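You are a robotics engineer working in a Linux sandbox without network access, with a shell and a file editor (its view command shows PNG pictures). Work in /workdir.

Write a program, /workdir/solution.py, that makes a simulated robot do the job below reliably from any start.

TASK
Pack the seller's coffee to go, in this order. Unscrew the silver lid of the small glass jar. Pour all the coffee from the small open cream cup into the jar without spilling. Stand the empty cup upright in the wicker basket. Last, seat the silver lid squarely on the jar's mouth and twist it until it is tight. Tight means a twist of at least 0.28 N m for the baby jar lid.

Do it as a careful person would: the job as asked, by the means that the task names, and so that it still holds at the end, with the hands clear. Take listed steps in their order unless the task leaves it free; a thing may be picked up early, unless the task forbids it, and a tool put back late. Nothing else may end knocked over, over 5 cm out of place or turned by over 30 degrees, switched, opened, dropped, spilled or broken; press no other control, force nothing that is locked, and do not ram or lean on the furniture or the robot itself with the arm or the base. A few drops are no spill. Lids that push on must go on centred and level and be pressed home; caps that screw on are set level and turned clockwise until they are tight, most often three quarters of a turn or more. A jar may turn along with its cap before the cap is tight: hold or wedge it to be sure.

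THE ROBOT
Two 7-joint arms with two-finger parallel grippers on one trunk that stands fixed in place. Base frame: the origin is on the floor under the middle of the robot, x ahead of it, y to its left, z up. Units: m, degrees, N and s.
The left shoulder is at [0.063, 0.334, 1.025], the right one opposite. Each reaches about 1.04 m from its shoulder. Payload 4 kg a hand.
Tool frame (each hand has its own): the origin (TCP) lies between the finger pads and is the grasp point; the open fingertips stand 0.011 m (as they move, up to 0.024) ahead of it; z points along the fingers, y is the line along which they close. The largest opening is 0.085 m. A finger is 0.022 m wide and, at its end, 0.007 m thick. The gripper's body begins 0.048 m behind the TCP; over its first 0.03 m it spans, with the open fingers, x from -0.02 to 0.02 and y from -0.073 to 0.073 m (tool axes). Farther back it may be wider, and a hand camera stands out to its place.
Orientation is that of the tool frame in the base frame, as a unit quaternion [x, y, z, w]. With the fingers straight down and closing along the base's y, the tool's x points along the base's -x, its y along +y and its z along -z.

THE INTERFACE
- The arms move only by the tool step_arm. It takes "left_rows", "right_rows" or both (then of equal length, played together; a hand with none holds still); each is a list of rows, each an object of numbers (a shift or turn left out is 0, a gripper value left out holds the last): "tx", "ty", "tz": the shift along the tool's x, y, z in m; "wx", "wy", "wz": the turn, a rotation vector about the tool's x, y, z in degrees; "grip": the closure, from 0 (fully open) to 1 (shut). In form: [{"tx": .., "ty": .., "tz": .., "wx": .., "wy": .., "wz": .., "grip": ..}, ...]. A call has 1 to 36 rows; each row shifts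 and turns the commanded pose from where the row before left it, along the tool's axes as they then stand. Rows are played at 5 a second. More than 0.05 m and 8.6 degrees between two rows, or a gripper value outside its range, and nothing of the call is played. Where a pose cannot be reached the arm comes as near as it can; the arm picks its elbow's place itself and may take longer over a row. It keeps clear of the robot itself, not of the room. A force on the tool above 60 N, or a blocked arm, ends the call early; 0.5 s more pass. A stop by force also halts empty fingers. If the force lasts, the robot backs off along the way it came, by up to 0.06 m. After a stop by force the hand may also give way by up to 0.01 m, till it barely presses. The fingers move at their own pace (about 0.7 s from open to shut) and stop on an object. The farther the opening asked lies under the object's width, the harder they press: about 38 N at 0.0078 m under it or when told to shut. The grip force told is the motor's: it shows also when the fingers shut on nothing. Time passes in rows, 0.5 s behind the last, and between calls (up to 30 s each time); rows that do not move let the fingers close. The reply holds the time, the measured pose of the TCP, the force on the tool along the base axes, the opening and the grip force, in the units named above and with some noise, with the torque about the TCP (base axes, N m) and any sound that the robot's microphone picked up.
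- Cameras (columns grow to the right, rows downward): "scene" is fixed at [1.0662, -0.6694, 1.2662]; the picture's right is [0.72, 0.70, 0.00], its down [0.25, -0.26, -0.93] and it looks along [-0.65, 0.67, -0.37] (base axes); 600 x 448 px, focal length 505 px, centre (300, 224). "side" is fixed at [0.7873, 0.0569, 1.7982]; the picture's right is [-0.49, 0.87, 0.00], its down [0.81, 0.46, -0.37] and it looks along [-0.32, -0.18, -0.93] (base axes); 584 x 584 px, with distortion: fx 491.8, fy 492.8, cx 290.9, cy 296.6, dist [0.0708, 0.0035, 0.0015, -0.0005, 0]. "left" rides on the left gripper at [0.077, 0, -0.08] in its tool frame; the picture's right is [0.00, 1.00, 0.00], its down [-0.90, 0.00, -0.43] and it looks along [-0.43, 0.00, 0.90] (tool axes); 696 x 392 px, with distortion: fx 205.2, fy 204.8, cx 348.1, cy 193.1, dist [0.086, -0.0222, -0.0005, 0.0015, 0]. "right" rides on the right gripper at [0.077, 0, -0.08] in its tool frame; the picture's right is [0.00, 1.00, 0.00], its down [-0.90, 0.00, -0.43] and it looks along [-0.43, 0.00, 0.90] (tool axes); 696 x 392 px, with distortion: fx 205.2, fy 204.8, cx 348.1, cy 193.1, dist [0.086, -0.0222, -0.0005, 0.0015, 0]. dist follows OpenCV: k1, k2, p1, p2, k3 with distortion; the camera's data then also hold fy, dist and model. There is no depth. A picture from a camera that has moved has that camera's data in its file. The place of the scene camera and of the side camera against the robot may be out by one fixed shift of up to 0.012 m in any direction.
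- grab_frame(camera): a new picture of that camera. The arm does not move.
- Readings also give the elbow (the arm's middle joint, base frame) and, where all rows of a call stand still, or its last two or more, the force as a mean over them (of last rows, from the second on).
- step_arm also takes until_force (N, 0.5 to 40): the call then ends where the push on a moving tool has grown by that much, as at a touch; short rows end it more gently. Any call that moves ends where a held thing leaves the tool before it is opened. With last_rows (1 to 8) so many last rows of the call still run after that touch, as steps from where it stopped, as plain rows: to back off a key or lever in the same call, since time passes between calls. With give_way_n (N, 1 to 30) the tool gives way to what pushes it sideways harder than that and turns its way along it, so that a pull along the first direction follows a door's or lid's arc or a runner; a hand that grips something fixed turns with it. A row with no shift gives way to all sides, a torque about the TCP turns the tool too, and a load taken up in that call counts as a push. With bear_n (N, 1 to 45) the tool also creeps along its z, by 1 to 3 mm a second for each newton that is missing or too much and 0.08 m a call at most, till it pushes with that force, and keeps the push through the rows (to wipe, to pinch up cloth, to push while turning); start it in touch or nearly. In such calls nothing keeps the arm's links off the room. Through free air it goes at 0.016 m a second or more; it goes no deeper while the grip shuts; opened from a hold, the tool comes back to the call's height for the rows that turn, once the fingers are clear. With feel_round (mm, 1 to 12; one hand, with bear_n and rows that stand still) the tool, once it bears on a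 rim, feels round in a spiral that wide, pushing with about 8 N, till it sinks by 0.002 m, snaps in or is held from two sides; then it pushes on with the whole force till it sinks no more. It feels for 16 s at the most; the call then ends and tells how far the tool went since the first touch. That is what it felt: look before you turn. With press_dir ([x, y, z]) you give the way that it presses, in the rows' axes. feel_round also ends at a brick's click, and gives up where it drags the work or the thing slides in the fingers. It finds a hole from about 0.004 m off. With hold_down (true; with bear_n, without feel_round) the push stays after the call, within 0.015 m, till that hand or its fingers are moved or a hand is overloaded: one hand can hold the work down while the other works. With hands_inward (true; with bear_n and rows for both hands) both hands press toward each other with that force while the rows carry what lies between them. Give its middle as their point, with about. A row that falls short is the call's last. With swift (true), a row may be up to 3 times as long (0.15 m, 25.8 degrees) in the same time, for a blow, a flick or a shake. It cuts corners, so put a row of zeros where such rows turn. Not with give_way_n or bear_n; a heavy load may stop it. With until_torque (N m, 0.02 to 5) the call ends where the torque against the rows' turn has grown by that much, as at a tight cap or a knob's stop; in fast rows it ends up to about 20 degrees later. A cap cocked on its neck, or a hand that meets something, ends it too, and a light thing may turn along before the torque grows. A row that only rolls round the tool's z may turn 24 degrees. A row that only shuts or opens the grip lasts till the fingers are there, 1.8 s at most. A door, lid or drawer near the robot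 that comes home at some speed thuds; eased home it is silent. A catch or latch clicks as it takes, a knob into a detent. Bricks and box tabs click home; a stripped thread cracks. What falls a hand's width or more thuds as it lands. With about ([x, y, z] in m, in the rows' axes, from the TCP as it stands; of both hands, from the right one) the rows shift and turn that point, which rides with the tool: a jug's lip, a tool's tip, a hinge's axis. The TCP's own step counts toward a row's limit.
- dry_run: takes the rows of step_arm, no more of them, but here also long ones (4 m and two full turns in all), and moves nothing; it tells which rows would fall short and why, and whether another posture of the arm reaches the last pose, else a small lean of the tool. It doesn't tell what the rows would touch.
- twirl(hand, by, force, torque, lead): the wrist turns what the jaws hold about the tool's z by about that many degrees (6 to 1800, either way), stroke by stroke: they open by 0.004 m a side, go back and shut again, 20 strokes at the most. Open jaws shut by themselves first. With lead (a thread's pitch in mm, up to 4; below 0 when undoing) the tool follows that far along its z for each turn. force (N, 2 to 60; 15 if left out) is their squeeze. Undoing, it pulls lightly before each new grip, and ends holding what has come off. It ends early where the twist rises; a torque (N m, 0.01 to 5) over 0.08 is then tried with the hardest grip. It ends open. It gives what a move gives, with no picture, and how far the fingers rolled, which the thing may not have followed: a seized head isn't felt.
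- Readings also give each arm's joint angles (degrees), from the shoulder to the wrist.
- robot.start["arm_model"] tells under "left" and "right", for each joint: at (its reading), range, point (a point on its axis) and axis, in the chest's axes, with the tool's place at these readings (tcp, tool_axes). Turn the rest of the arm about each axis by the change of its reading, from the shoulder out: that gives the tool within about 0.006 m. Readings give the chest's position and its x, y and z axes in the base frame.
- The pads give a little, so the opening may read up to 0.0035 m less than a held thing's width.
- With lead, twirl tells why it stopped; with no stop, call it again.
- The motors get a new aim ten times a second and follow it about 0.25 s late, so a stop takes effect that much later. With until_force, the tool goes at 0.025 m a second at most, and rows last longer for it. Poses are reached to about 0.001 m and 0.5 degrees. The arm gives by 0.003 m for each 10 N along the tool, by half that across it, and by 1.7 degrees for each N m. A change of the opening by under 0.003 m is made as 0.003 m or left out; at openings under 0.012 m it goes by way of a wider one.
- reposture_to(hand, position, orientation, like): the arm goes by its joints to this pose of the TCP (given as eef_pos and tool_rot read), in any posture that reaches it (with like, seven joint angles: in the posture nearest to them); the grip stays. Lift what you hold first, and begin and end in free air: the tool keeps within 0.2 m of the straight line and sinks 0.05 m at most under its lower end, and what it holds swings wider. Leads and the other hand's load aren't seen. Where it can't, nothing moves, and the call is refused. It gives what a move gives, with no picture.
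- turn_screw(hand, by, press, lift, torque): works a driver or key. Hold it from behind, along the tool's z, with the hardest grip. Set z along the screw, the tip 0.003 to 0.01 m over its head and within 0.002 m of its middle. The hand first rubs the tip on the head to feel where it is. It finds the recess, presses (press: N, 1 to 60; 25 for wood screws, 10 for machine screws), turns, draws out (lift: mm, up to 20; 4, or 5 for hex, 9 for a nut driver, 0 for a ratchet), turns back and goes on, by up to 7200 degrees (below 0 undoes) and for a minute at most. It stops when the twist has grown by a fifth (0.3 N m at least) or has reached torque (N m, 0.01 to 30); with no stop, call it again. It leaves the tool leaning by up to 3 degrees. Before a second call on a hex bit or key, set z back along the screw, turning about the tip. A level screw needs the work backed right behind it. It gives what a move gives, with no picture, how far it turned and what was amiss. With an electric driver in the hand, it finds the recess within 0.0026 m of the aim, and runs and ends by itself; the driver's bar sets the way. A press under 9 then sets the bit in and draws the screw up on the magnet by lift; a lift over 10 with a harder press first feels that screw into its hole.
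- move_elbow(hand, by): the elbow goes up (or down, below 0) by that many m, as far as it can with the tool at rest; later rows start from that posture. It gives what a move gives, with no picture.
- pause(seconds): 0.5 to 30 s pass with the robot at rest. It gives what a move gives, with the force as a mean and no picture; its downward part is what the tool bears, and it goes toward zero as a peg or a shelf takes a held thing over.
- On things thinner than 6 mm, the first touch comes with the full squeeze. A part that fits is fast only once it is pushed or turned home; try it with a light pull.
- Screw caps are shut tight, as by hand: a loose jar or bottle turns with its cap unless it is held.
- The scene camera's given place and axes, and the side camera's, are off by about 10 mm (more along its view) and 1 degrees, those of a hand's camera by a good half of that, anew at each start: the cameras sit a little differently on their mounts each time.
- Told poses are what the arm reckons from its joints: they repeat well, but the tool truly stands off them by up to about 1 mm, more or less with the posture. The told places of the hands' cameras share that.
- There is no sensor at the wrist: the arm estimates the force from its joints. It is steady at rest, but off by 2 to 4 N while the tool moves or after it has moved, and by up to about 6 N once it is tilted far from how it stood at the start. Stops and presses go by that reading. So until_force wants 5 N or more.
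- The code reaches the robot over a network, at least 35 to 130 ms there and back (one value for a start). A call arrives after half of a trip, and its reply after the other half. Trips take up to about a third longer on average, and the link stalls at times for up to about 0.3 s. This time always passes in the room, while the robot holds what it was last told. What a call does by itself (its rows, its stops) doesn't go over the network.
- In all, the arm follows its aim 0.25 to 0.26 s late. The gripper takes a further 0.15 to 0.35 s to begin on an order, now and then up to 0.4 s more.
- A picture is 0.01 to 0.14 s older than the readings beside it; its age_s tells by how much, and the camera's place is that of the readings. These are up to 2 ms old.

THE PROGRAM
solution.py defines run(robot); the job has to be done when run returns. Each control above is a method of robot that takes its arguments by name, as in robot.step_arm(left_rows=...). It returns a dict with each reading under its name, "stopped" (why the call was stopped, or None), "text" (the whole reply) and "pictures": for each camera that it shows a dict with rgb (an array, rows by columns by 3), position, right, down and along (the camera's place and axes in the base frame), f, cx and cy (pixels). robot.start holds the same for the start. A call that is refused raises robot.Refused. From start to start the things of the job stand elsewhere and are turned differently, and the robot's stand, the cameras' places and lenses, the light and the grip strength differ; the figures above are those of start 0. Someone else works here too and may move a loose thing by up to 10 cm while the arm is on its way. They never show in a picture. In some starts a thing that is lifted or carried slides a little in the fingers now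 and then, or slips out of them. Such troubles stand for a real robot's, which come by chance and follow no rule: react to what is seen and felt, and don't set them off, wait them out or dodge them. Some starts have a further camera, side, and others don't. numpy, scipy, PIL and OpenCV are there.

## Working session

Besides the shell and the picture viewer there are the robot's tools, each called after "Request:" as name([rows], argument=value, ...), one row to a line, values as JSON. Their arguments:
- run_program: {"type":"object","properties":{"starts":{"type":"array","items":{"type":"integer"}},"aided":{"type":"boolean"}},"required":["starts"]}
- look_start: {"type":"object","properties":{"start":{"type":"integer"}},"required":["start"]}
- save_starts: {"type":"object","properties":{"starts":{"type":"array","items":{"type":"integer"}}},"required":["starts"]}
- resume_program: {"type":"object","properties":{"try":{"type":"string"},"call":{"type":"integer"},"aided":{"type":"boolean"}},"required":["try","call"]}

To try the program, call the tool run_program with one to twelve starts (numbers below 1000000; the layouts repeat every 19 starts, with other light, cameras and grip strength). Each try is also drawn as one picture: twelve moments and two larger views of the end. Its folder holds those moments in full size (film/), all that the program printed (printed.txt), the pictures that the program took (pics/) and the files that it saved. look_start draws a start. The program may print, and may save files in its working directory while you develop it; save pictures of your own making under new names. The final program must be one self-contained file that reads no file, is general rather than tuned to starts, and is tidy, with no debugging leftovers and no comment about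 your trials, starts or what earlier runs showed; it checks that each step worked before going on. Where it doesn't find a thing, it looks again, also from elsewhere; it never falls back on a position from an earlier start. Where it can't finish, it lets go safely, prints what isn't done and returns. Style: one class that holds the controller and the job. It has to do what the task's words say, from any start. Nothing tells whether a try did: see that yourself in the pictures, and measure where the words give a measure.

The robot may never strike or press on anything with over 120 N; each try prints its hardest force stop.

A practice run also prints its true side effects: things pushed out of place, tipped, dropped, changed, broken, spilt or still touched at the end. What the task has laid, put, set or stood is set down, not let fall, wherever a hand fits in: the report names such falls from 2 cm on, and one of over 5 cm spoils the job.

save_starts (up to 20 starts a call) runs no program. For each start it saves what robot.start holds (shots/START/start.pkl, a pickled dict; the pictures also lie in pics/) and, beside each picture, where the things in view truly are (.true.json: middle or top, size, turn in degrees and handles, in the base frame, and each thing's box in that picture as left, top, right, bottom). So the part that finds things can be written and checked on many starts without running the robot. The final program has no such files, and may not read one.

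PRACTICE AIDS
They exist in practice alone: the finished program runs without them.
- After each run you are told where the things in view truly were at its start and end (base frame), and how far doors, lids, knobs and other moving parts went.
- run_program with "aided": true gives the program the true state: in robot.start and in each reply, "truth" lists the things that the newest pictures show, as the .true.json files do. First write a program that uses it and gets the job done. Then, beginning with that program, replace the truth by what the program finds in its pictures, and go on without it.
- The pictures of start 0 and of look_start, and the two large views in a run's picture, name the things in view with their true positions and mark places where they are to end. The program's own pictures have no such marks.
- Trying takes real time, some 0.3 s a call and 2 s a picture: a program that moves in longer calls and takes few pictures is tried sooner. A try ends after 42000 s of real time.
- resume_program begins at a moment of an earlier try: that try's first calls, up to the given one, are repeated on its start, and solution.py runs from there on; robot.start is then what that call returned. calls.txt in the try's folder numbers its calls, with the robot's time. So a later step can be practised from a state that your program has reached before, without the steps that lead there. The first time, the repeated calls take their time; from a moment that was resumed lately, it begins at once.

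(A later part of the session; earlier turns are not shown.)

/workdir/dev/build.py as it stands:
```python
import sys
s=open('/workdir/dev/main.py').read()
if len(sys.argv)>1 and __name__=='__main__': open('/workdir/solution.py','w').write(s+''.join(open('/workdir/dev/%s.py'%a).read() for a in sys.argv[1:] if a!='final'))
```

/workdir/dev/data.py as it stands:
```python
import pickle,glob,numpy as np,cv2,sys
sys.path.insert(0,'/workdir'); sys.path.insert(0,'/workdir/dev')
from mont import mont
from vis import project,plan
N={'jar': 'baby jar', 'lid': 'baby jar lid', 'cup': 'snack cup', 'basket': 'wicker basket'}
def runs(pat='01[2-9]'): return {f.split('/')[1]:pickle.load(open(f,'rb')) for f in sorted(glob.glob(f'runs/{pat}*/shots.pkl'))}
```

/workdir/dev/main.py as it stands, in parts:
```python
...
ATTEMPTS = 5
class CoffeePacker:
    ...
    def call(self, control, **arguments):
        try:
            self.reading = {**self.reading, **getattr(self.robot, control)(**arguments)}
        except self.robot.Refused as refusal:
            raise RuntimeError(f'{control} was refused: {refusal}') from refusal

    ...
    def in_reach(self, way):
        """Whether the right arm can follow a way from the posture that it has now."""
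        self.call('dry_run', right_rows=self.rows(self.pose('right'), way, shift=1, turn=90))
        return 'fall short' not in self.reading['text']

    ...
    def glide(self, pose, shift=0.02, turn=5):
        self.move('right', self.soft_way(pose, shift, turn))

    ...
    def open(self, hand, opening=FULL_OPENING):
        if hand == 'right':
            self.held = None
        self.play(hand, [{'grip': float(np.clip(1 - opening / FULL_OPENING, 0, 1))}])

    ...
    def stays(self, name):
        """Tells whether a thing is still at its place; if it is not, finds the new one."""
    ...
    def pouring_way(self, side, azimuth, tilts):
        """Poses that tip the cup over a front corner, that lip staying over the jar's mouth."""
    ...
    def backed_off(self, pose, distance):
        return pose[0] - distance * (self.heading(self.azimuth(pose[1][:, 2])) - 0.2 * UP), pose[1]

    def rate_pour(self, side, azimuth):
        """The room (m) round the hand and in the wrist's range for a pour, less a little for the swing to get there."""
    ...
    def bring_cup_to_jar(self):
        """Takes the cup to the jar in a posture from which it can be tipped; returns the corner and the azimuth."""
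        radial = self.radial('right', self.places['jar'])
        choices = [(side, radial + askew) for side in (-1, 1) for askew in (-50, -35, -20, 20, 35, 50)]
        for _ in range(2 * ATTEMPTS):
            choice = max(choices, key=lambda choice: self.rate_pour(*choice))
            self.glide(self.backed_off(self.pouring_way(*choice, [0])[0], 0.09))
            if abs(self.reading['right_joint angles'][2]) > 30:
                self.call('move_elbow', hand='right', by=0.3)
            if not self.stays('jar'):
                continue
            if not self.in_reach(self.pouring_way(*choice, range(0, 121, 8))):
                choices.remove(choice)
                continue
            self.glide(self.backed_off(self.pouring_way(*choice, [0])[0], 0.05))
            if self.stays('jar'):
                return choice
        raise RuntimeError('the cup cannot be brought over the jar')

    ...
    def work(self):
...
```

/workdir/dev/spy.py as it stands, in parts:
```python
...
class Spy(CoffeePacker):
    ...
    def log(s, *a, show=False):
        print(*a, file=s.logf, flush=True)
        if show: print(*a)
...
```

Request:
run_program(starts=[105,76,84,85,97,86])

```text
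start 105: the program ran to its end; ended at 346 s after 197 calls; force stops 0; side effects: none; picture: runs/025_start105/film.png
truly, at the start (base frame, m): baby jar middle [0.68, -0.1, 0.831], turned 180.0 degrees; snack cup middle [0.576, -0.353, 0.826], turned -92.0 degrees; wicker basket top [0.621, 0.17, 0.807], turned 88.0 degrees; wicker basket middle [0.621, 0.17, 0.841], turned 88.0 degrees; baby jar lid middle [0.68, -0.1, 0.858], turned 180.0 degrees
truly, at the end (base frame, m): baby jar middle [0.678, -0.101, 0.831], turned -175.0 degrees; snack cup middle [0.627, 0.176, 0.833], turned -63.0 degrees; wicker basket top [0.621, 0.17, 0.807], turned 88.0 degrees; baby jar lid middle [0.678, -0.101, 0.858], turned -111.0 degrees; pepper-labeled shaker flap middle [0.816, -0.128, 0.865], turned to -0.0 degrees (shut 0.0, open 120.0); salt-labeled shaker flap middle [0.82, -0.217, 0.865], turned to -0.0 degrees (shut 0.0, open 120.0); pepper-labeled shaker top middle [0.84, -0.13, 0.858], turned 175.0 degrees; pepper-labeled shaker middle [0.84, -0.13, 0.83], turned 175.0 degrees; kitchen scale tare button middle [0.814, -0.02, 0.819], slid to -0.0 (shut 0.0, open 0.002); salt-labeled shaker top middle [0.84, -0.215, 0.858], turned -176.0 degrees; salt-labeled shaker middle [0.84, -0.215, 0.83], turned -176.0 degrees; scale power switch middle [0.814, 0.102, 0.822], slid to 0.0 (shut 0.0, open 0.008); wicker basket middle [0.621, 0.17, 0.841], turned 88.0 degrees; kitchen scale middle [0.9, 0.035, 0.809], turned -90.0 degrees; serving bowl middle [0.86, -0.365, 0.83], turned 180.0 degrees; coin middle [0.81, 0.2, 0.801], turned 180.0 degrees
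truly, parts that move: pepper-labeled shaker flap turns from 0 (shut) to 120 (open) degrees: -0 at the start, -0 to -0 on the way, -0 at the end; salt-labeled shaker flap turns from 0 (shut) to 120 (open) degrees: -0 at the start, -0 to -0 on the way, -0 at the end; kitchen scale tare button slides from 0 (shut) to 2 (open) mm: -0 at the start, -0 to -0 on the way, -0 at the end; scale power switch slides from 0 (shut) to 8 (open) mm: 0 at the start, 0 to 0 on the way, 0 at the end; dial turns from 0 (shut) to 355 (open) degrees: 0 at the start, 0 to 0 on the way, 0 at the end
77 pour>bring_cup_to_jar right hand out of reach, approached as far as the arm can: row 1
79 pour>bring_cup_to_jar>in_reach right hand would fall short: row 15, 16 (row 15: the arm would meet the robot's body; short by 0.004 m and 6.0
82 pour>bring_cup_to_jar>in_reach every row is in reach
turn 276
The coffee is packed.
t=346 197 l3/3 l4/3 c1/3 c1/5 c1/4 c2/5 l1/2 l2/0 l2/1

start 76: the program ran to its end; ended at 347 s after 194 calls; force stops 0; side effects: none; picture: runs/025_start76/film.png
truly, at the start (base frame, m): baby jar middle [0.63, -0.15, 0.831], turned 180.0 degrees; snack cup middle [0.696, -0.38, 0.826], turned 164.0 degrees; wicker basket top [0.549, 0.137, 0.807], turned -104.0 degrees; wicker basket middle [0.549, 0.137, 0.841], turned -104.0 degrees; baby jar lid middle [0.63, -0.15, 0.858], turned 180.0 degrees; scale power switch middle [0.764, 0.052, 0.822], slid to 0.0 (shut 0.0, open 0.008)
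truly, at the end (base frame, m): baby jar middle [0.63, -0.149, 0.831], turned -178.0 degrees; snack cup middle [0.555, 0.14, 0.833], turned -151.0 degrees; wicker basket top [0.549, 0.137, 0.807], turned -104.0 degrees; baby jar lid middle [0.63, -0.149, 0.858], turned -129.0 degrees; pepper-labeled shaker flap middle [0.766, -0.178, 0.865], turned to -0.0 degrees (shut 0.0, open 120.0); salt-labeled shaker flap middle [0.77, -0.266, 0.865], turned to -0.0 degrees (shut 0.0, open 120.0); pepper-labeled shaker top middle [0.79, -0.18, 0.858], turned 175.0 degrees; pepper-labeled shaker middle [0.79, -0.18, 0.83], turned 175.0 degrees; kitchen scale tare button middle [0.764, -0.07, 0.819], slid to -0.0 (shut 0.0, open 0.002); salt-labeled shaker top middle [0.79, -0.265, 0.858], turned -176.0 degrees; salt-labeled shaker middle [0.79, -0.265, 0.83], turned -176.0 degrees; scale power switch middle [0.764, 0.052, 0.822], slid to 0.0 (shut 0.0, open 0.008); kitchen scale middle [0.85, -0.015, 0.809], turned -90.0 degrees; wicker basket middle [0.549, 0.137, 0.841], turned -104.0 degrees; serving bowl middle [0.81, -0.415, 0.83], turned 180.0 degrees; coin middle [0.76, 0.15, 0.801], turned -180.0 degrees
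truly, parts that move: scale power switch slides from 0 (shut) to 8 (open) mm: 0 at the start, 0 to 0 on the way, 0 at the end; salt-labeled shaker flap turns from 0 (shut) to 120 (open) degrees: -0 at the start, -0 to -0 on the way, -0 at the end; pepper-labeled shaker flap turns from 0 (shut) to 120 (open) degrees: -0 at the start, -0 to -0 on the way, -0 at the end; kitchen scale tare button slides from 0 (shut) to 2 (open) mm: -0 at the start, -0 to -0 on the way, -0 at the end; dial turns from 0 (shut) to 355 (open) degrees: 0 at the start, 0 to 0 on the way, 0 at the end
77 pour>bring_cup_to_jar right hand out of reach, approached as far as the arm can: row 1
79 pour>bring_cup_to_jar>in_reach every row is in reach
turn 276
The coffee is packed.
t=347 194 l1/1 l2/1 c1/0 c1/1 c1/1 c2/5 l1/0 l1/0 l0/0

start 84: the program ran to its end; ended at 346 s after 195 calls; force stops 0; side effects: none; picture: runs/025_start84/film.png
truly, at the start (base frame, m): baby jar middle [0.63, -0.1, 0.831], turned 180.0 degrees; snack cup middle [0.665, -0.384, 0.826], turned 93.0 degrees; wicker basket top [0.569, 0.1, 0.807], turned 161.0 degrees; wicker basket middle [0.569, 0.1, 0.841], turned 161.0 degrees; baby jar lid middle [0.63, -0.1, 0.858], turned 180.0 degrees
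truly, at the end (base frame, m): baby jar middle [0.627, -0.098, 0.831], turned -174.0 degrees; snack cup middle [0.578, 0.104, 0.833], turned 102.0 degrees; wicker basket top [0.569, 0.1, 0.807], turned 161.0 degrees; baby jar lid middle [0.627, -0.098, 0.858], turned -109.0 degrees; pepper-labeled shaker flap middle [0.766, -0.128, 0.865], turned to -0.0 degrees (shut 0.0, open 120.0); salt-labeled shaker flap middle [0.77, -0.217, 0.865], turned to -0.0 degrees (shut 0.0, open 120.0); pepper-labeled shaker top middle [0.79, -0.13, 0.858], turned 175.0 degrees; pepper-labeled shaker middle [0.79, -0.13, 0.83], turned 175.0 degrees; kitchen scale tare button middle [0.764, -0.02, 0.819], slid to -0.0 (shut 0.0, open 0.002); salt-labeled shaker top middle [0.79, -0.215, 0.858], turned -176.0 degrees; wicker basket middle [0.569, 0.1, 0.841], turned 161.0 degrees; salt-labeled shaker middle [0.79, -0.215, 0.83], turned -176.0 degrees; scale power switch middle [0.764, 0.102, 0.822], slid to 0.0 (shut 0.0, open 0.008); kitchen scale middle [0.85, 0.035, 0.809], turned -90.0 degrees; serving bowl middle [0.81, -0.365, 0.83], turned 180.0 degrees; coin middle [0.76, 0.2, 0.801], turned 180.0 degrees
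truly, parts that move: salt-labeled shaker flap turns from 0 (shut) to 120 (open) degrees: -0 at the start, -0 to -0 on the way, -0 at the end; pepper-labeled shaker flap turns from 0 (shut) to 120 (open) degrees: -0 at the start, -0 to -0 on the way, -0 at the end; kitchen scale tare button slides from 0 (shut) to 2 (open) mm: -0 at the start, -0 to -0 on the way, -0 at the end; scale power switch slides from 0 (shut) to 8 (open) mm: 0 at the start, 0 to 0 on the way, 0 at the end; dial turns from 0 (shut) to 355 (open) degrees: 0 at the start, 0 to 0 on the way, 0 at the end
77 pour>bring_cup_to_jar right hand out of reach, approached as far as the arm can: row 1
79 pour>bring_cup_to_jar>in_reach every row is in reach
turn 280
The coffee is packed.
t=346 195 l1/1 l1/3 c0/0 c3/4 c5/6 c6/8 l2/1 l9/2 l8/2

start 85: the program ran to its end; ended at 346 s after 198 calls; force stops 0; side effects: none; picture: runs/025_start85/film.png
truly, at the start (base frame, m): baby jar middle [0.68, -0.1, 0.831], turned 180.0 degrees; snack cup middle [0.599, -0.338, 0.826], turned -94.0 degrees; wicker basket top [0.622, 0.272, 0.807], turned 93.0 degrees; baby jar lid middle [0.68, -0.1, 0.858], turned 180.0 degrees
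truly, at the end (base frame, m): baby jar middle [0.678, -0.1, 0.831], turned -176.0 degrees; snack cup middle [0.636, 0.283, 0.833], turned -57.0 degrees; wicker basket top [0.622, 0.272, 0.807], turned 93.0 degrees; baby jar lid middle [0.678, -0.1, 0.858], turned -112.0 degrees; pepper-labeled shaker flap middle [0.816, -0.128, 0.865], turned to -0.0 degrees (shut 0.0, open 120.0); salt-labeled shaker flap middle [0.82, -0.216, 0.865], turned to -0.0 degrees (shut 0.0, open 120.0); pepper-labeled shaker top middle [0.84, -0.13, 0.858], turned 175.0 degrees; pepper-labeled shaker middle [0.84, -0.13, 0.83], turned 175.0 degrees; kitchen scale tare button middle [0.814, -0.02, 0.819], slid to -0.0 (shut 0.0, open 0.002); salt-labeled shaker top middle [0.84, -0.215, 0.858], turned -176.0 degrees; salt-labeled shaker middle [0.84, -0.215, 0.83], turned -176.0 degrees; scale power switch middle [0.814, 0.102, 0.822], slid to 0.0 (shut 0.0, open 0.008); kitchen scale middle [0.9, 0.035, 0.809], turned -90.0 degrees; serving bowl middle [0.86, -0.365, 0.83], turned 180.0 degrees; coin middle [0.81, 0.2, 0.801], turned -180.0 degrees; wicker basket middle [0.622, 0.272, 0.841], turned 93.0 degrees
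truly, parts that move: pepper-labeled shaker flap turns from 0 (shut) to 120 (open) degrees: -0 at the start, -0 to -0 on the way, -0 at the end; salt-labeled shaker flap turns from 0 (shut) to 120 (open) degrees: -0 at the start, -0 to -0 on the way, -0 at the end; kitchen scale tare button slides from 0 (shut) to 2 (open) mm: -0 at the start, -0 to -0 on the way, -0 at the end; scale power switch slides from 0 (shut) to 8 (open) mm: 0 at the start, 0 to 0 on the way, 0 at the end; dial turns from 0 (shut) to 355 (open) degrees: 0 at the start, 0 to 0 on the way, 0 at the end; spray bottle trigger turns from 0 (shut) to 20 (open) degrees: -0 at the start, -0 to -0 on the way, -0 at the end
78 pour>bring_cup_to_jar right hand out of reach, approached as far as the arm can: row 1
80 pour>bring_cup_to_jar>in_reach right hand would fall short: row 15, 16 (row 15: the arm would meet the robot's body; short by 0.004 m and 6.0
83 pour>bring_cup_to_jar>in_reach every row is in reach
turn 276
The coffee is packed.
t=346 198 l1/1 l1/0 c0/3 c3/0 c5/3 c5/3 l1/1 l2/0 l2/0

start 97: the program ran to its end; ended at 366 s after 195 calls; force stops 0; side effects: none; picture: runs/025_start97/film.png
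truly, at the start (base frame, m): baby jar middle [0.63, -0.15, 0.831], turned 180.0 degrees; snack cup middle [0.495, -0.339, 0.826], turned 112.0 degrees; wicker basket top [0.568, 0.055, 0.807], turned 92.0 degrees; wicker basket middle [0.568, 0.055, 0.841], turned 92.0 degrees; baby jar lid middle [0.63, -0.15, 0.858], turned 180.0 degrees
truly, at the end (base frame, m): baby jar middle [0.628, -0.154, 0.831], turned -176.0 degrees; snack cup middle [0.568, 0.054, 0.833], turned -172.0 degrees; wicker basket top [0.568, 0.055, 0.807], turned 92.0 degrees; baby jar lid middle [0.628, -0.154, 0.858], turned -111.0 degrees; pepper-labeled shaker flap middle [0.766, -0.178, 0.865], turned to -0.0 degrees (shut 0.0, open 120.0); salt-labeled shaker flap middle [0.77, -0.267, 0.865], turned to -0.0 degrees (shut 0.0, open 120.0); pepper-labeled shaker top middle [0.79, -0.18, 0.858], turned 175.0 degrees; pepper-labeled shaker middle [0.79, -0.18, 0.83], turned 175.0 degrees; kitchen scale tare button middle [0.764, -0.07, 0.819], slid to -0.0 (shut 0.0, open 0.002); salt-labeled shaker top middle [0.79, -0.265, 0.858], turned -176.0 degrees; salt-labeled shaker middle [0.79, -0.265, 0.83], turned -176.0 degrees; wicker basket middle [0.568, 0.055, 0.841], turned 92.0 degrees; scale power switch middle [0.764, 0.052, 0.822], slid to 0.0 (shut 0.0, open 0.008); kitchen scale middle [0.85, -0.015, 0.809], turned -90.0 degrees; serving bowl middle [0.81, -0.415, 0.83], turned 180.0 degrees; coin middle [0.76, 0.15, 0.801], turned 180.0 degrees
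truly, parts that move: salt-labeled shaker flap turns from 0 (shut) to 120 (open) degrees: -0 at the start, -0 to -0 on the way, -0 at the end; pepper-labeled shaker flap turns from 0 (shut) to 120 (open) degrees: -0 at the start, -0 to -0 on the way, -0 at the end; kitchen scale tare button slides from 0 (shut) to 2 (open) mm: -0 at the start, -0 to -0 on the way, -0 at the end; scale power switch slides from 0 (shut) to 8 (open) mm: 0 at the start, 0 to 0 on the way, 0 at the end; dial turns from 0 (shut) to 355 (open) degrees: 0 at the start, 0 to 0 on the way, 0 at the end
78 pour>bring_cup_to_jar>in_reach every row is in reach
138 shut_jar>seat_lid the right tool went since the first touch: [-0.003, -0.0023, -0.0084] / stopped in row 4 (right hand): it sank
turn 276
The coffee is packed.
t=366 195 l6/2 l5/4 c0/1 c1/0 c1/2 c6/1 l2/4 l2/1 l2/0

start 86: the program ran to its end; ended at 342 s after 194 calls; force stops 0; side effects: none; picture: runs/025_start86/film.png
truly, at the start (base frame, m): baby jar middle [0.68, -0.1, 0.831], turned 180.0 degrees; snack cup middle [0.576, -0.353, 0.826], turned -92.0 degrees; wicker basket top [0.621, 0.17, 0.807], turned 88.0 degrees; wicker basket middle [0.621, 0.17, 0.841], turned 88.0 degrees; baby jar lid middle [0.68, -0.1, 0.858], turned 180.0 degrees
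truly, at the end (base frame, m): baby jar middle [0.68, -0.098, 0.831], turned -177.0 degrees; snack cup middle [0.625, 0.175, 0.833], turned -48.0 degrees; wicker basket top [0.621, 0.17, 0.807], turned 88.0 degrees; baby jar lid middle [0.68, -0.098, 0.858], turned -131.0 degrees; pepper-labeled shaker flap middle [0.816, -0.128, 0.865], turned to -0.0 degrees (shut 0.0, open 120.0); salt-labeled shaker flap middle [0.82, -0.217, 0.865], turned to -0.0 degrees (shut 0.0, open 120.0); pepper-labeled shaker top middle [0.84, -0.13, 0.858], turned 175.0 degrees; pepper-labeled shaker middle [0.84, -0.13, 0.83], turned 175.0 degrees; kitchen scale tare button middle [0.814, -0.02, 0.819], slid to -0.0 (shut 0.0, open 0.002); salt-labeled shaker top middle [0.84, -0.215, 0.858], turned -176.0 degrees; salt-labeled shaker middle [0.84, -0.215, 0.83], turned -176.0 degrees; scale power switch middle [0.814, 0.102, 0.822], slid to 0.0 (shut 0.0, open 0.008); wicker basket middle [0.621, 0.17, 0.841], turned 88.0 degrees; kitchen scale middle [0.9, 0.035, 0.809], turned -90.0 degrees; serving bowl middle [0.86, -0.365, 0.83], turned 180.0 degrees; coin middle [0.81, 0.2, 0.801], turned 180.0 degrees
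truly, parts that move: pepper-labeled shaker flap turns from 0 (shut) to 120 (open) degrees: -0 at the start, -0 to -0 on the way, -0 at the end; salt-labeled shaker flap turns from 0 (shut) to 120 (open) degrees: -0 at the start, -0 to -0 on the way, -0 at the end; kitchen scale tare button slides from 0 (shut) to 2 (open) mm: -0 at the start, -0 to -0 on the way, -0 at the end; scale power switch slides from 0 (shut) to 8 (open) mm: 0 at the start, 0 to 0 on the way, 0 at the end; dial turns from 0 (shut) to 355 (open) degrees: 0 at the start, 0 to 0 on the way, 0 at the end
77 pour>bring_cup_to_jar right hand out of reach, approached as far as the arm can: row 1
79 pour>bring_cup_to_jar>in_reach every row is in reach
turn 276
The coffee is packed.
t=342 194 l1/1 l1/0 c0/1 c1/0 c0/0 c1/0 l2/0 l2/1 l2/1
```

```bash
cd /workdir; cp dev/main.py dev/main_v5.py; cat dev/chk.py; python3 dev/chk.py '025_*'; for d in runs/025_*; do echo "$(basename $d): $(grep -E '^[0-9]+ [0-9.]+ pour' $d/log.txt | tail -7 | grep -o 'q \[[^]]*\]' | tr '\n' ' ')"; done
```

```text
from data import *
import main, re
class Rb: start={}
ims=[]
for k,sh in runs(sys.argv[1]).items():
    L=[l for l in open(f'runs/{k}/log.txt') if 'tighten' in l and re.match(r'\d',l)]
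    tw=[];rest=0
    for l in L:
        r,lf=map(float,re.search(r'Tz (\S+) (\S+)',l).groups())
        if 'shut_on' in l: rest=lf
        if 'regrip' not in l: tw.append((r,lf-rest))
    tw=np.array(tw); print(k,'free R %.2f L %.2f'%tuple(tw[3:-8].mean(0)),' '.join('%.2f/%.2f'%(a,-b) for a,b in tw[-6:]))
    s=[s for s in sh if s['tag'].startswith('shut_jar>find') and s['open']][1]
    a=main.CoffeePacker(Rb); P=a.prepare(s['pic']); c=a.pixels(P,a.point(s['places']['jar'],.02)).astype(int)
    im=cv2.resize(np.ascontiguousarray(P['rgb'][c[1]-65:c[1]+65,c[0]-65:c[0]+65]),None,fx=2.3,fy=2.3,interpolation=cv2.INTER_CUBIC)
    ims.append(cv2.putText(im,k.split('start')[1],(5,18),0,.6,(255,255,0),1))
while len(ims)%5: ims.append(ims[0]*0)
cv2.imwrite('/tmp/a.png',np.vstack([np.hstack(ims[i:i+5]) for i in range(0,len(ims),5)])[...,::-1])
025_start105 free R 0.16 L -0.05 0.32/0.15 0.46/0.32 0.41/0.47 0.66/0.52 0.72/0.52 1.24/1.15
025_start76 free R 0.06 L -0.06 0.21/0.16 0.32/0.31 0.50/0.43 0.44/0.50 0.45/0.50 1.45/1.40
025_start84 free R 0.02 L -0.01 0.26/0.27 0.35/0.53 0.30/0.57 0.30/0.55 0.35/0.73 0.76/1.02
025_start85 free R 0.03 L -0.04 0.03/0.19 0.21/0.28 0.42/0.49 0.69/0.53 0.51/0.51 1.08/1.25
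025_start86 free R 0.07 L -0.00 0.23/0.15 0.21/0.32 0.52/0.40 0.56/0.42 0.60/0.46 1.27/1.10
025_start97 free R -0.01 L -0.06 0.39/0.33 0.41/0.38 0.38/0.41 0.54/0.45 0.63/0.58 0.57/0.57
025_start105: q [47, 28, 10, 106, 46, 32, -91] q [42, 32, 9, 102, 45, 31, -85] q [34, 36, 5, 95, 40, 31, -77] q [44, 59, 3, 105, 121, 76, -28] q [44, 58, 3, 105, 121, 76, -28] q [35, 36, 7, 95, 38, 31, -75] q [47, 27, 9, 106, 43, 33, -87] 
025_start76: q [46, 23, 4, 119, 64, 34, -113] q [42, 26, 6, 116, 65, 31, -110] q [38, 30, 7, 110, 66, 27, -106] q [38, 53, -5, 118, 121, 81, -32] q [38, 53, -5, 118, 121, 81, -32] q [46, 31, 20, 111, 57, 22, -99] q [61, 23, 21, 120, 58, 29, -110] 
025_start84: q [-11, 26, -12, 115, -58, 32, 107] q [-7, 29, -13, 112, -59, 28, 105] q [-5, 33, -17, 109, -66, 24, 109] q [-2, 53, 0, 114, -118, 74, 30] q [-2, 53, 0, 114, -118, 74, 30] q [-12, 35, -27, 109, -56, 19, 101] q [-26, 28, -28, 118, -58, 27, 111] 
025_start85: q [61, 36, 25, 94, 27, 43, -88] q [56, 38, 25, 92, 26, 41, -85] q [53, 42, 27, 90, 28, 38, -84] q [59, 62, 22, 91, 89, 62, -14] q [59, 62, 22, 91, 89, 62, -14] q [53, 42, 26, 90, 29, 37, -84] q [66, 37, 29, 96, 30, 43, -93] 
025_start86: q [62, 36, 25, 98, 35, 32, -86] q [58, 38, 25, 95, 35, 30, -83] q [49, 42, 20, 88, 32, 30, -76] q [82, 82, 71, 105, -61, -15, -163] q [82, 82, 70, 105, -61, -15, -163] q [61, 46, 41, 89, 1, 27, -51] q [78, 41, 50, 99, 3, 28, -59] 
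025_start97: q [30, 18, -2, 128, 84, 20, -111] q [27, 22, -2, 123, 82, 19, -106] q [23, 27, -3, 116, 81, 18, -102] q [19, 57, -20, 128, 147, 95, -29] q [19, 57, -20, 128, 147, 95, -29] q [44, 28, 26, 117, 61, 4, -86] q [73, 21, 50, 131, 61, 3, -91] 
```

View /tmp/a.png

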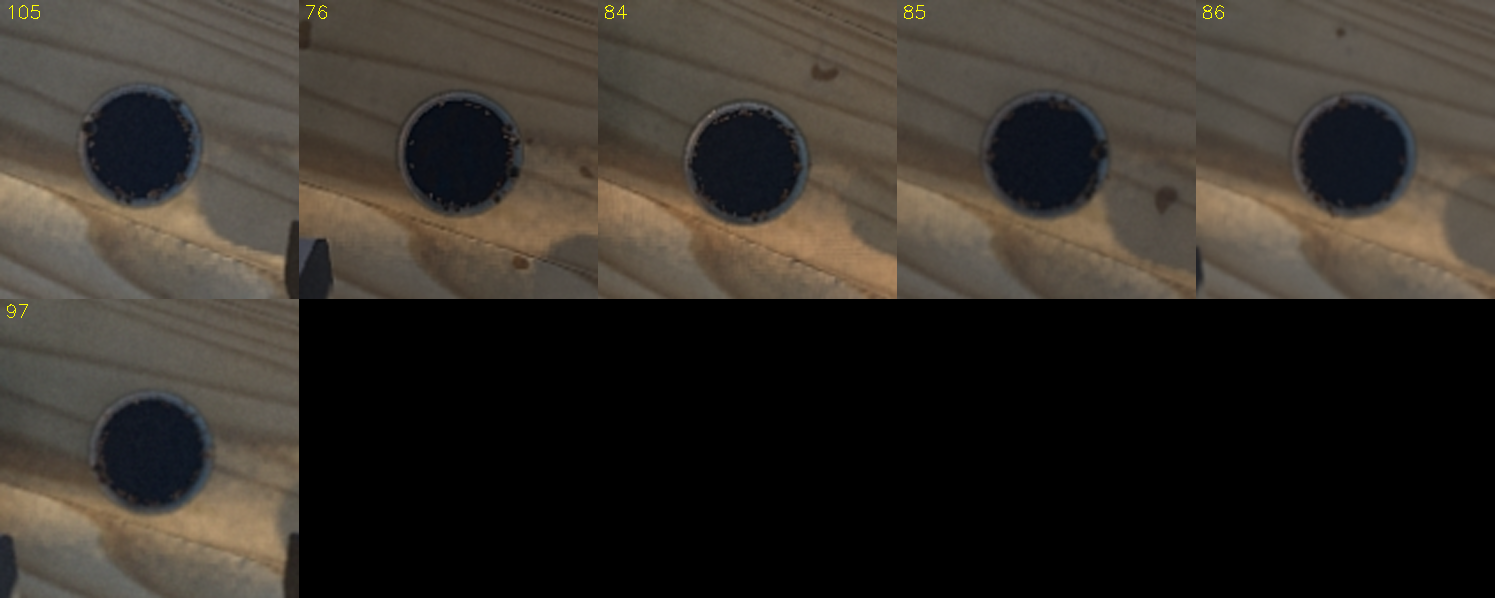

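```bash
cd /workdir && python3 - <<'E'
p='dev/main.py'; s=open(p).read()
a=s.index("        for _ in range(2 * ATTEMPTS):\n            choice"); b=s.index("        raise RuntimeError('the cup cannot be brought over the jar')")
s=s[:a]+'''        for attempt in range(2 * ATTEMPTS):
            choice = max(choices, key=lambda choice: self.rate_pour(*choice))
            self.glide(self.backed_off(self.pouring_way(*choice, [0])[0], 0.09))
            elbow_swung_out = abs(self.reading['right_joint angles'][2]) > 35
            if elbow_swung_out and attempt < ATTEMPTS:
                self.call('move_elbow', hand='right', by=0.3)
            elif not self.in_reach(self.pouring_way(*choice, range(0, 121, 8))):
                choices.remove(choice)
            elif self.stays('jar'):
                self.glide(self.backed_off(self.pouring_way(*choice, [0])[0], 0.05))
                if self.stays('jar'):
                    return choice
'''+s[b:]
open(p,'w').write(s)
E
cat > dev/fault2.py <<'E'

class Short(Spy):
    def __init__(s, robot):
        super().__init__(robot); s.cut = [16, 22, 27][int(robot.start['pictures']['scene']['rgb'].sum()) % 3]
    def push(s, hand, way, *a, **o):
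        if s.cut and s.cup_tipped and len(way) > 30:
            s.log('CUT pour at row', s.cut, show=True); way, s.cut = way[:s.cut], 0
        return super().push(hand, way, *a, **o)
def run(robot):
    a = Short(robot)
    try: a.work()
    finally: print('t=%.0f' % a.reading['t'], a.n, ' '.join(a.slid)); pickle.dump(a.shots, open('shots.pkl', 'wb'))
E
python3 dev/build.py spy fault2
```

```text
(no output)
```

Request:
run_program(starts=[86,105,95,91], aided=true)

```text
start 86: the program ran to its end; ended at 346 s after 196 calls; force stops 0; side effects: none; picture: runs/026_start86/film.png
truly, at the start (base frame, m): baby jar middle [0.68, -0.1, 0.831], turned 180.0 degrees; snack cup middle [0.576, -0.353, 0.826], turned -92.0 degrees; wicker basket top [0.621, 0.17, 0.807], turned 88.0 degrees; wicker basket middle [0.621, 0.17, 0.841], turned 88.0 degrees; baby jar lid middle [0.68, -0.1, 0.858], turned 180.0 degrees
truly, at the end (base frame, m): baby jar middle [0.681, -0.097, 0.831], turned -176.0 degrees; snack cup middle [0.626, 0.176, 0.833], turned -49.0 degrees; wicker basket top [0.621, 0.17, 0.807], turned 88.0 degrees; baby jar lid middle [0.681, -0.097, 0.858], turned -129.0 degrees; pepper-labeled shaker flap middle [0.816, -0.128, 0.865], turned to -0.0 degrees (shut 0.0, open 120.0); salt-labeled shaker flap middle [0.82, -0.217, 0.865], turned to -0.0 degrees (shut 0.0, open 120.0); pepper-labeled shaker top middle [0.84, -0.13, 0.858], turned 175.0 degrees; pepper-labeled shaker middle [0.84, -0.13, 0.83], turned 175.0 degrees; kitchen scale tare button middle [0.814, -0.02, 0.819], slid to -0.0 (shut 0.0, open 0.002); salt-labeled shaker top middle [0.84, -0.215, 0.858], turned -176.0 degrees; salt-labeled shaker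 middle [0.84, -0.215, 0.83], turned -176.0 degrees; scale power switch middle [0.814, 0.102, 0.822], slid to 0.0 (shut 0.0, open 0.008); wicker basket middle [0.621, 0.17, 0.841], turned 88.0 degrees; kitchen scale middle [0.9, 0.035, 0.809], turned -90.0 degrees; serving bowl middle [0.86, -0.365, 0.83], turned 180.0 degrees; coin middle [0.81, 0.2, 0.801], turned 180.0 degrees
truly, parts that move: pepper-labeled shaker flap turns from 0 (shut) to 120 (open) degrees: -0 at the start, -0 to -0 on the way, -0 at the end; salt-labeled shaker flap turns from 0 (shut) to 120 (open) degrees: -0 at the start, -0 to -0 on the way, -0 at the end; kitchen scale tare button slides from 0 (shut) to 2 (open) mm: -0 at the start, -0 to -0 on the way, -0 at the end; scale power switch slides from 0 (shut) to 8 (open) mm: 0 at the start, 0 to 0 on the way, 0 at the end; dial turns from 0 (shut) to 355 (open) degrees: 0 at the start, 0 to 0 on the way, 0 at the end
77 pour>bring_cup_to_jar right hand out of reach, approached as far as the arm can: row 1
79 pour>bring_cup_to_jar>in_reach every row is in reach
CUT pour at row 27
turn 276
The coffee is packed.
t=346 196 l1/1 l1/2 c1/1 c0/0 c1/1 c0/0 l1/1 l1/1 l1/1

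start 105: the program ran to its end; ended at 421 s after 243 calls; force stops 0; side effects: none; picture: runs/026_start105/film.png
truly, at the start (base frame, m): baby jar middle [0.68, -0.1, 0.831], turned 180.0 degrees; snack cup middle [0.576, -0.353, 0.826], turned -92.0 degrees; wicker basket top [0.621, 0.17, 0.807], turned 88.0 degrees; wicker basket middle [0.621, 0.17, 0.841], turned 88.0 degrees; baby jar lid middle [0.68, -0.1, 0.858], turned 180.0 degrees
truly, at the end (base frame, m): baby jar middle [0.678, -0.101, 0.831], turned -175.0 degrees; snack cup middle [0.628, 0.179, 0.833], turned -47.0 degrees; wicker basket top [0.621, 0.17, 0.807], turned 88.0 degrees; baby jar lid middle [0.678, -0.101, 0.858], turned -110.0 degrees; pepper-labeled shaker flap middle [0.816, -0.128, 0.865], turned to -0.0 degrees (shut 0.0, open 120.0); salt-labeled shaker flap middle [0.82, -0.217, 0.865], turned to -0.0 degrees (shut 0.0, open 120.0); pepper-labeled shaker top middle [0.84, -0.13, 0.858], turned 175.0 degrees; pepper-labeled shaker middle [0.84, -0.13, 0.83], turned 175.0 degrees; kitchen scale tare button middle [0.814, -0.02, 0.819], slid to -0.0 (shut 0.0, open 0.002); salt-labeled shaker top middle [0.84, -0.215, 0.858], turned -176.0 degrees; salt-labeled shaker middle [0.84, -0.215, 0.83], turned -176.0 degrees; scale power switch middle [0.814, 0.102, 0.822], slid to 0.0 (shut 0.0, open 0.008); wicker basket middle [0.621, 0.17, 0.841], turned 88.0 degrees; kitchen scale middle [0.9, 0.035, 0.809], turned -90.0 degrees; serving bowl middle [0.86, -0.365, 0.83], turned 180.0 degrees; coin middle [0.81, 0.2, 0.801], turned 180.0 degrees
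truly, parts that move: pepper-labeled shaker flap turns from 0 (shut) to 120 (open) degrees: -0 at the start, -0 to -0 on the way, -0 at the end; salt-labeled shaker flap turns from 0 (shut) to 120 (open) degrees: -0 at the start, -0 to -0 on the way, -0 at the end; kitchen scale tare button slides from 0 (shut) to 2 (open) mm: -0 at the start, -0 to -0 on the way, -0 at the end; scale power switch slides from 0 (shut) to 8 (open) mm: 0 at the start, 0 to 0 on the way, 0 at the end; dial turns from 0 (shut) to 355 (open) degrees: 0 at the start, 0 to 0 on the way, 0 at the end
77 pour>bring_cup_to_jar right hand out of reach, approached as far as the arm can: row 1
79 pour>bring_cup_to_jar>in_reach every row is in reach
CUT pour at row 22
Trouble: there is still coffee in the cup.
  at call 90
125 pour>bring_cup_to_jar right hand out of reach, approached as far as the arm can: row 1
127 pour>bring_cup_to_jar>in_reach every row is in reach
turn 276
The coffee is packed.
t=420 243 l3/2 l4/4 c1/3 c1/5 c1/3 c1/3 c1/3 c1/3 c1/3 c1/2 c1/0 l1/1 l2/0 l2/0

start 95: the program ran to its end; ended at 358 s after 197 calls; force stops 0; side effects: none; picture: runs/026_start95/film.png
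truly, at the start (base frame, m): baby jar middle [0.63, -0.15, 0.831], turned 180.0 degrees; snack cup middle [0.696, -0.38, 0.826], turned 164.0 degrees; wicker basket top [0.549, 0.137, 0.807], turned -104.0 degrees; wicker basket middle [0.549, 0.137, 0.841], turned -104.0 degrees; baby jar lid middle [0.63, -0.15, 0.858], turned 180.0 degrees; scale power switch middle [0.764, 0.052, 0.822], slid to 0.0 (shut 0.0, open 0.008); coin middle [0.76, 0.15, 0.801], turned 180.0 degrees; kitchen scale tare button middle [0.764, -0.07, 0.819], slid to -0.0 (shut 0.0, open 0.002)
truly, at the end (base frame, m): baby jar middle [0.627, -0.152, 0.831], turned -175.0 degrees; snack cup middle [0.548, 0.136, 0.833], turned -164.0 degrees; wicker basket top [0.549, 0.137, 0.807], turned -104.0 degrees; baby jar lid middle [0.627, -0.152, 0.858], turned -110.0 degrees; pepper-labeled shaker flap middle [0.766, -0.178, 0.865], turned to -0.0 degrees (shut 0.0, open 120.0); salt-labeled shaker flap middle [0.77, -0.267, 0.865], turned to -0.0 degrees (shut 0.0, open 120.0); pepper-labeled shaker top middle [0.79, -0.18, 0.858], turned 175.0 degrees; pepper-labeled shaker middle [0.79, -0.18, 0.83], turned 175.0 degrees; kitchen scale tare button middle [0.764, -0.07, 0.819], slid to -0.0 (shut 0.0, open 0.002); salt-labeled shaker top middle [0.79, -0.265, 0.858], turned -176.0 degrees; salt-labeled shaker middle [0.79, -0.265, 0.83], turned -176.0 degrees; scale power switch middle [0.764, 0.052, 0.822], slid to 0.0 (shut 0.0, open 0.008); wicker basket middle [0.549, 0.137, 0.841], turned -104.0 degrees; kitchen scale middle [0.85, -0.015, 0.809], turned -90.0 degrees; serving bowl middle [0.81, -0.415, 0.83], turned 180.0 degrees; coin middle [0.76, 0.15, 0.801], turned 180.0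 degrees
truly, parts that move: scale power switch slides from 0 (shut) to 8 (open) mm: 0 at the start, 0 to 0 on the way, 0 at the end; kitchen scale tare button slides from 0 (shut) to 2 (open) mm: -0 at the start, -0 to -0 on the way, -0 at the end; salt-labeled shaker flap turns from 0 (shut) to 120 (open) degrees: -0 at the start, -0 to -0 on the way, -0 at the end; pepper-labeled shaker flap turns from 0 (shut) to 120 (open) degrees: -0 at the start, -0 to -0 on the way, -0 at the end; dial turns from 0 (shut) to 355 (open) degrees: 0 at the start, 0 to 0 on the way, 0 at the end
78 pour>bring_cup_to_jar right hand out of reach, approached as far as the arm can: row 1
80 pour>bring_cup_to_jar>in_reach every row is in reach
CUT pour at row 27
turn 280
The coffee is packed.
t=358 197 l1/0 l1/3 c2/1 c2/1 c2/1 c4/5 l2/0 l2/2 l1/2

start 91: the program ran to its end; ended at 481 s after 261 calls; force stops 0; side effects: none; picture: runs/026_start91/film.png
truly, at the start (base frame, m): baby jar middle [0.63, -0.05, 0.831], turned 180.0 degrees; snack cup middle [0.634, -0.126, 0.826], turned 6.0 degrees; wicker basket top [0.581, 0.245, 0.807], turned -83.0 degrees; baby jar lid middle [0.63, -0.05, 0.858], turned 180.0 degrees; wicker basket middle [0.581, 0.245, 0.841], turned -83.0 degrees
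truly, at the end (base frame, m): baby jar middle [0.628, -0.016, 0.831], turned -176.0 degrees; snack cup middle [0.594, 0.264, 0.833], turned -42.0 degrees; wicker basket top [0.581, 0.245, 0.807], turned -83.0 degrees; baby jar lid middle [0.628, -0.016, 0.858], turned -131.0 degrees; pepper-labeled shaker flap middle [0.766, -0.078, 0.865], turned to -0.0 degrees (shut 0.0, open 120.0); kitchen scale tare button middle [0.764, 0.03, 0.819], slid to -0.0 (shut 0.0, open 0.002); pepper-labeled shaker top middle [0.79, -0.08, 0.858], turned 175.0 degrees; salt-labeled shaker flap middle [0.77, -0.166, 0.865], turned to -0.0 degrees (shut 0.0, open 120.0); pepper-labeled shaker middle [0.79, -0.08, 0.83], turned 175.0 degrees; salt-labeled shaker top middle [0.79, -0.165, 0.858], turned -176.0 degrees; salt-labeled shaker middle [0.79, -0.165, 0.83], turned -176.0 degrees; scale power switch middle [0.764, 0.152, 0.822], slid to 0.0 (shut 0.0, open 0.008); wicker basket middle [0.581, 0.245, 0.841], turned -83.0 degrees; kitchen scale middle [0.85, 0.085, 0.809], turned -90.0 degrees; coin middle [0.76, 0.25, 0.801], turned -180.0 degrees; serving bowl middle [0.81, -0.315, 0.83], turned 180.0 degrees
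truly, parts that move: salt-labeled shaker flap turns from 0 (shut) to 120 (open) degrees: -0 at the start, -0 to -0 on the way, -0 at the end; pepper-labeled shaker flap turns from 0 (shut) to 120 (open) degrees: -0 at the start, -0 to -0 on the way, -0 at the end; kitchen scale tare button slides from 0 (shut) to 2 (open) mm: -0 at the start, -0 to -0 on the way, -0 at the end; scale power switch slides from 0 (shut) to 8 (open) mm: 0 at the start, 0 to 0 on the way, 0 at the end; dial turns from 0 (shut) to 355 (open) degrees: 0 at the start, 0 to 0 on the way, 0 at the end
95 pour>bring_cup_to_jar>in_reach every row is in reach
CUT pour at row 22
Trouble: there is still coffee in the cup.
  at call 106
141 pour>bring_cup_to_jar right hand out of reach, approached as far as the arm can: row 1
143 pour>bring_cup_to_jar>in_reach every row is in reach
204 shut_jar>seat_lid the right tool went since the first touch: [0.0004, -0.0017, 0.0]
turn 276
The coffee is packed.
t=480 261 l1/1 l3/2 c1/0 c0/0 c6/5 c6/6 c7/7 c1/1 c1/2 c2/3 c2/3 l2/1 l2/2 l2/1
```

```bash
cd /workdir; cp dev/main.py dev/main_v6.py; python3 dev/build.py final; python3 - <<'E'
import pickle,cv2,numpy as np
ims=[]
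for run in ['026_start86','026_start95','026_start105','026_start91','025_start86','025_start76']:
    sh=pickle.load(open(f'runs/{run}/shots.pkl','rb'))
    for s in [x for x in sh if x['tag']=='pour>snap']:
        im=cv2.resize(np.ascontiguousarray(s['pic']['rgb'][150:370,238:458]),None,fx=1.6,fy=1.6,interpolation=cv2.INTER_CUBIC)
        ims.append(cv2.putText(im,f"{run} #{s['n']}",(5,18),0,.55,(255,255,0),1))
        print(run,s['n'],{k:v for k,v in s['truth'].get('snack cup',{}).items() if k not in('box',)})
while len(ims)%4: ims.append(ims[0]*0)
cv2.imwrite('/tmp/a.png',np.vstack([np.hstack(ims[i:i+4]) for i in range(0,len(ims),4)])[...,::-1])
E
grep -n "seat_lid" runs/026_start91/log.txt | cut -c1-260
```

```text
026_start86 90 {'name': 'snack cup', 'centre': [0.548, -0.098, 0.919], 'size': [0.062, 0.054, 0.052], 'yaw': -105.0, 'tilt': 1, 'foot_top_z': [0.893, 0.946]}
026_start95 91 {'name': 'snack cup', 'centre': [0.494, -0.138, 0.92], 'size': [0.062, 0.054, 0.052], 'yaw': 163.0, 'tilt': 2, 'foot_top_z': [0.893, 0.947]}
026_start105 90 {'name': 'snack cup', 'centre': [0.544, -0.101, 0.918], 'size': [0.062, 0.054, 0.052], 'yaw': -105.0, 'tilt': 5, 'foot_top_z': [0.89, 0.947]}
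026_start105 138 {'name': 'snack cup', 'centre': [0.546, -0.1, 0.921], 'size': [0.062, 0.054, 0.052], 'yaw': -104.0, 'tilt': 3, 'foot_top_z': [0.893, 0.949]}
026_start91 106 {'name': 'snack cup', 'centre': [0.572, -0.138, 0.914], 'size': [0.062, 0.054, 0.052], 'yaw': -11.0, 'tilt': 10, 'foot_top_z': [0.883, 0.944]}
026_start91 154 {'name': 'snack cup', 'centre': [0.497, -0.034, 0.92], 'size': [0.062, 0.054, 0.052], 'yaw': -95.0, 'tilt': 2, 'foot_top_z': [0.893, 0.947]}
025_start86 89 {}
025_start76 89 {}
454:198 368.8 shut_jar>seat_lid>glide r [0.6281, -0.0159, 0.9061] q [21, 57, -23, 44, 19, 83, -7] F [-1.5, 0.4, -0.6] Tz 0.15 -0.2 w 0.0575 38.6 
460:200 370.3 shut_jar>seat_lid>glide r [0.6278, -0.0165, 0.8921] q [21, 58, -23, 45, 20, 82, -8] F [-1.5, 1.3, -1.1] Tz 0.22 -0.22 w 0.0575 39.1 
467:202 371.7 shut_jar>seat_lid>glide r [0.6285, -0.0159, 0.8871] q [21, 58, -24, 46, 20, 80, -8] F [-1.0, 1.6, -0.2] Tz 0.29 -0.21 w 0.0575 38.8 
471:203 374.1 shut_jar>seat_lid r [0.6287, -0.0158, 0.8837] q [21, 57, -24, 48, 20, 78, -8] F [-1.0, 1.5, 1.3] Tz 0.25 -0.21 w 0.0575 38.8 stopped in row 9 (right hand): the force on the tool changed by as much as was asked; the commanded pose now lies on the 
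475:204 392.0 shut_jar>seat_lid r [0.6292, -0.0179, 0.8752] q [21, 57, -22, 49, 19, 77, -8] F [0.8, 3.2, 6.5] Tz 0.15 0.18 w 0.0575 38.3 the right tool went since the first touch: [0.0004, -0.0017, 0.0]
```

View /tmp/a.png

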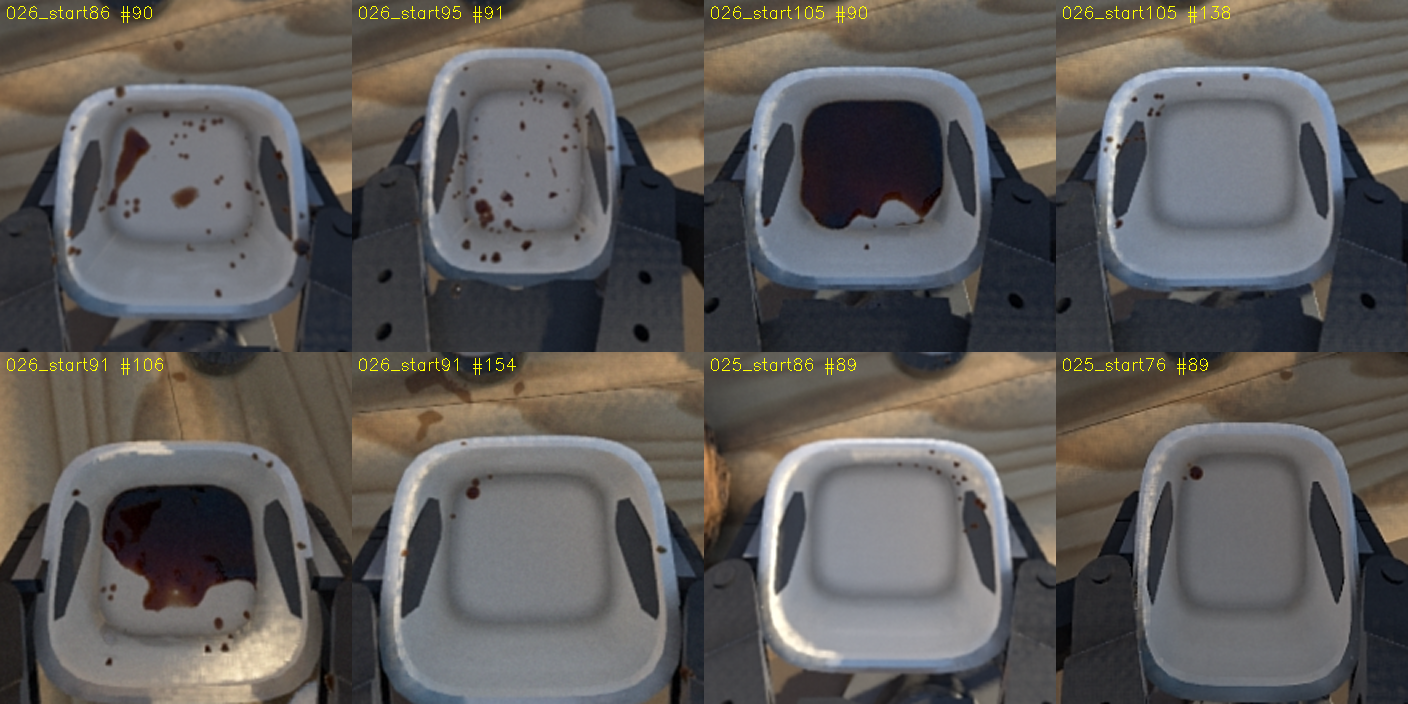

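```bash
cd /workdir && cmp dev/main.py solution.py && echo same
```

```text
same
```

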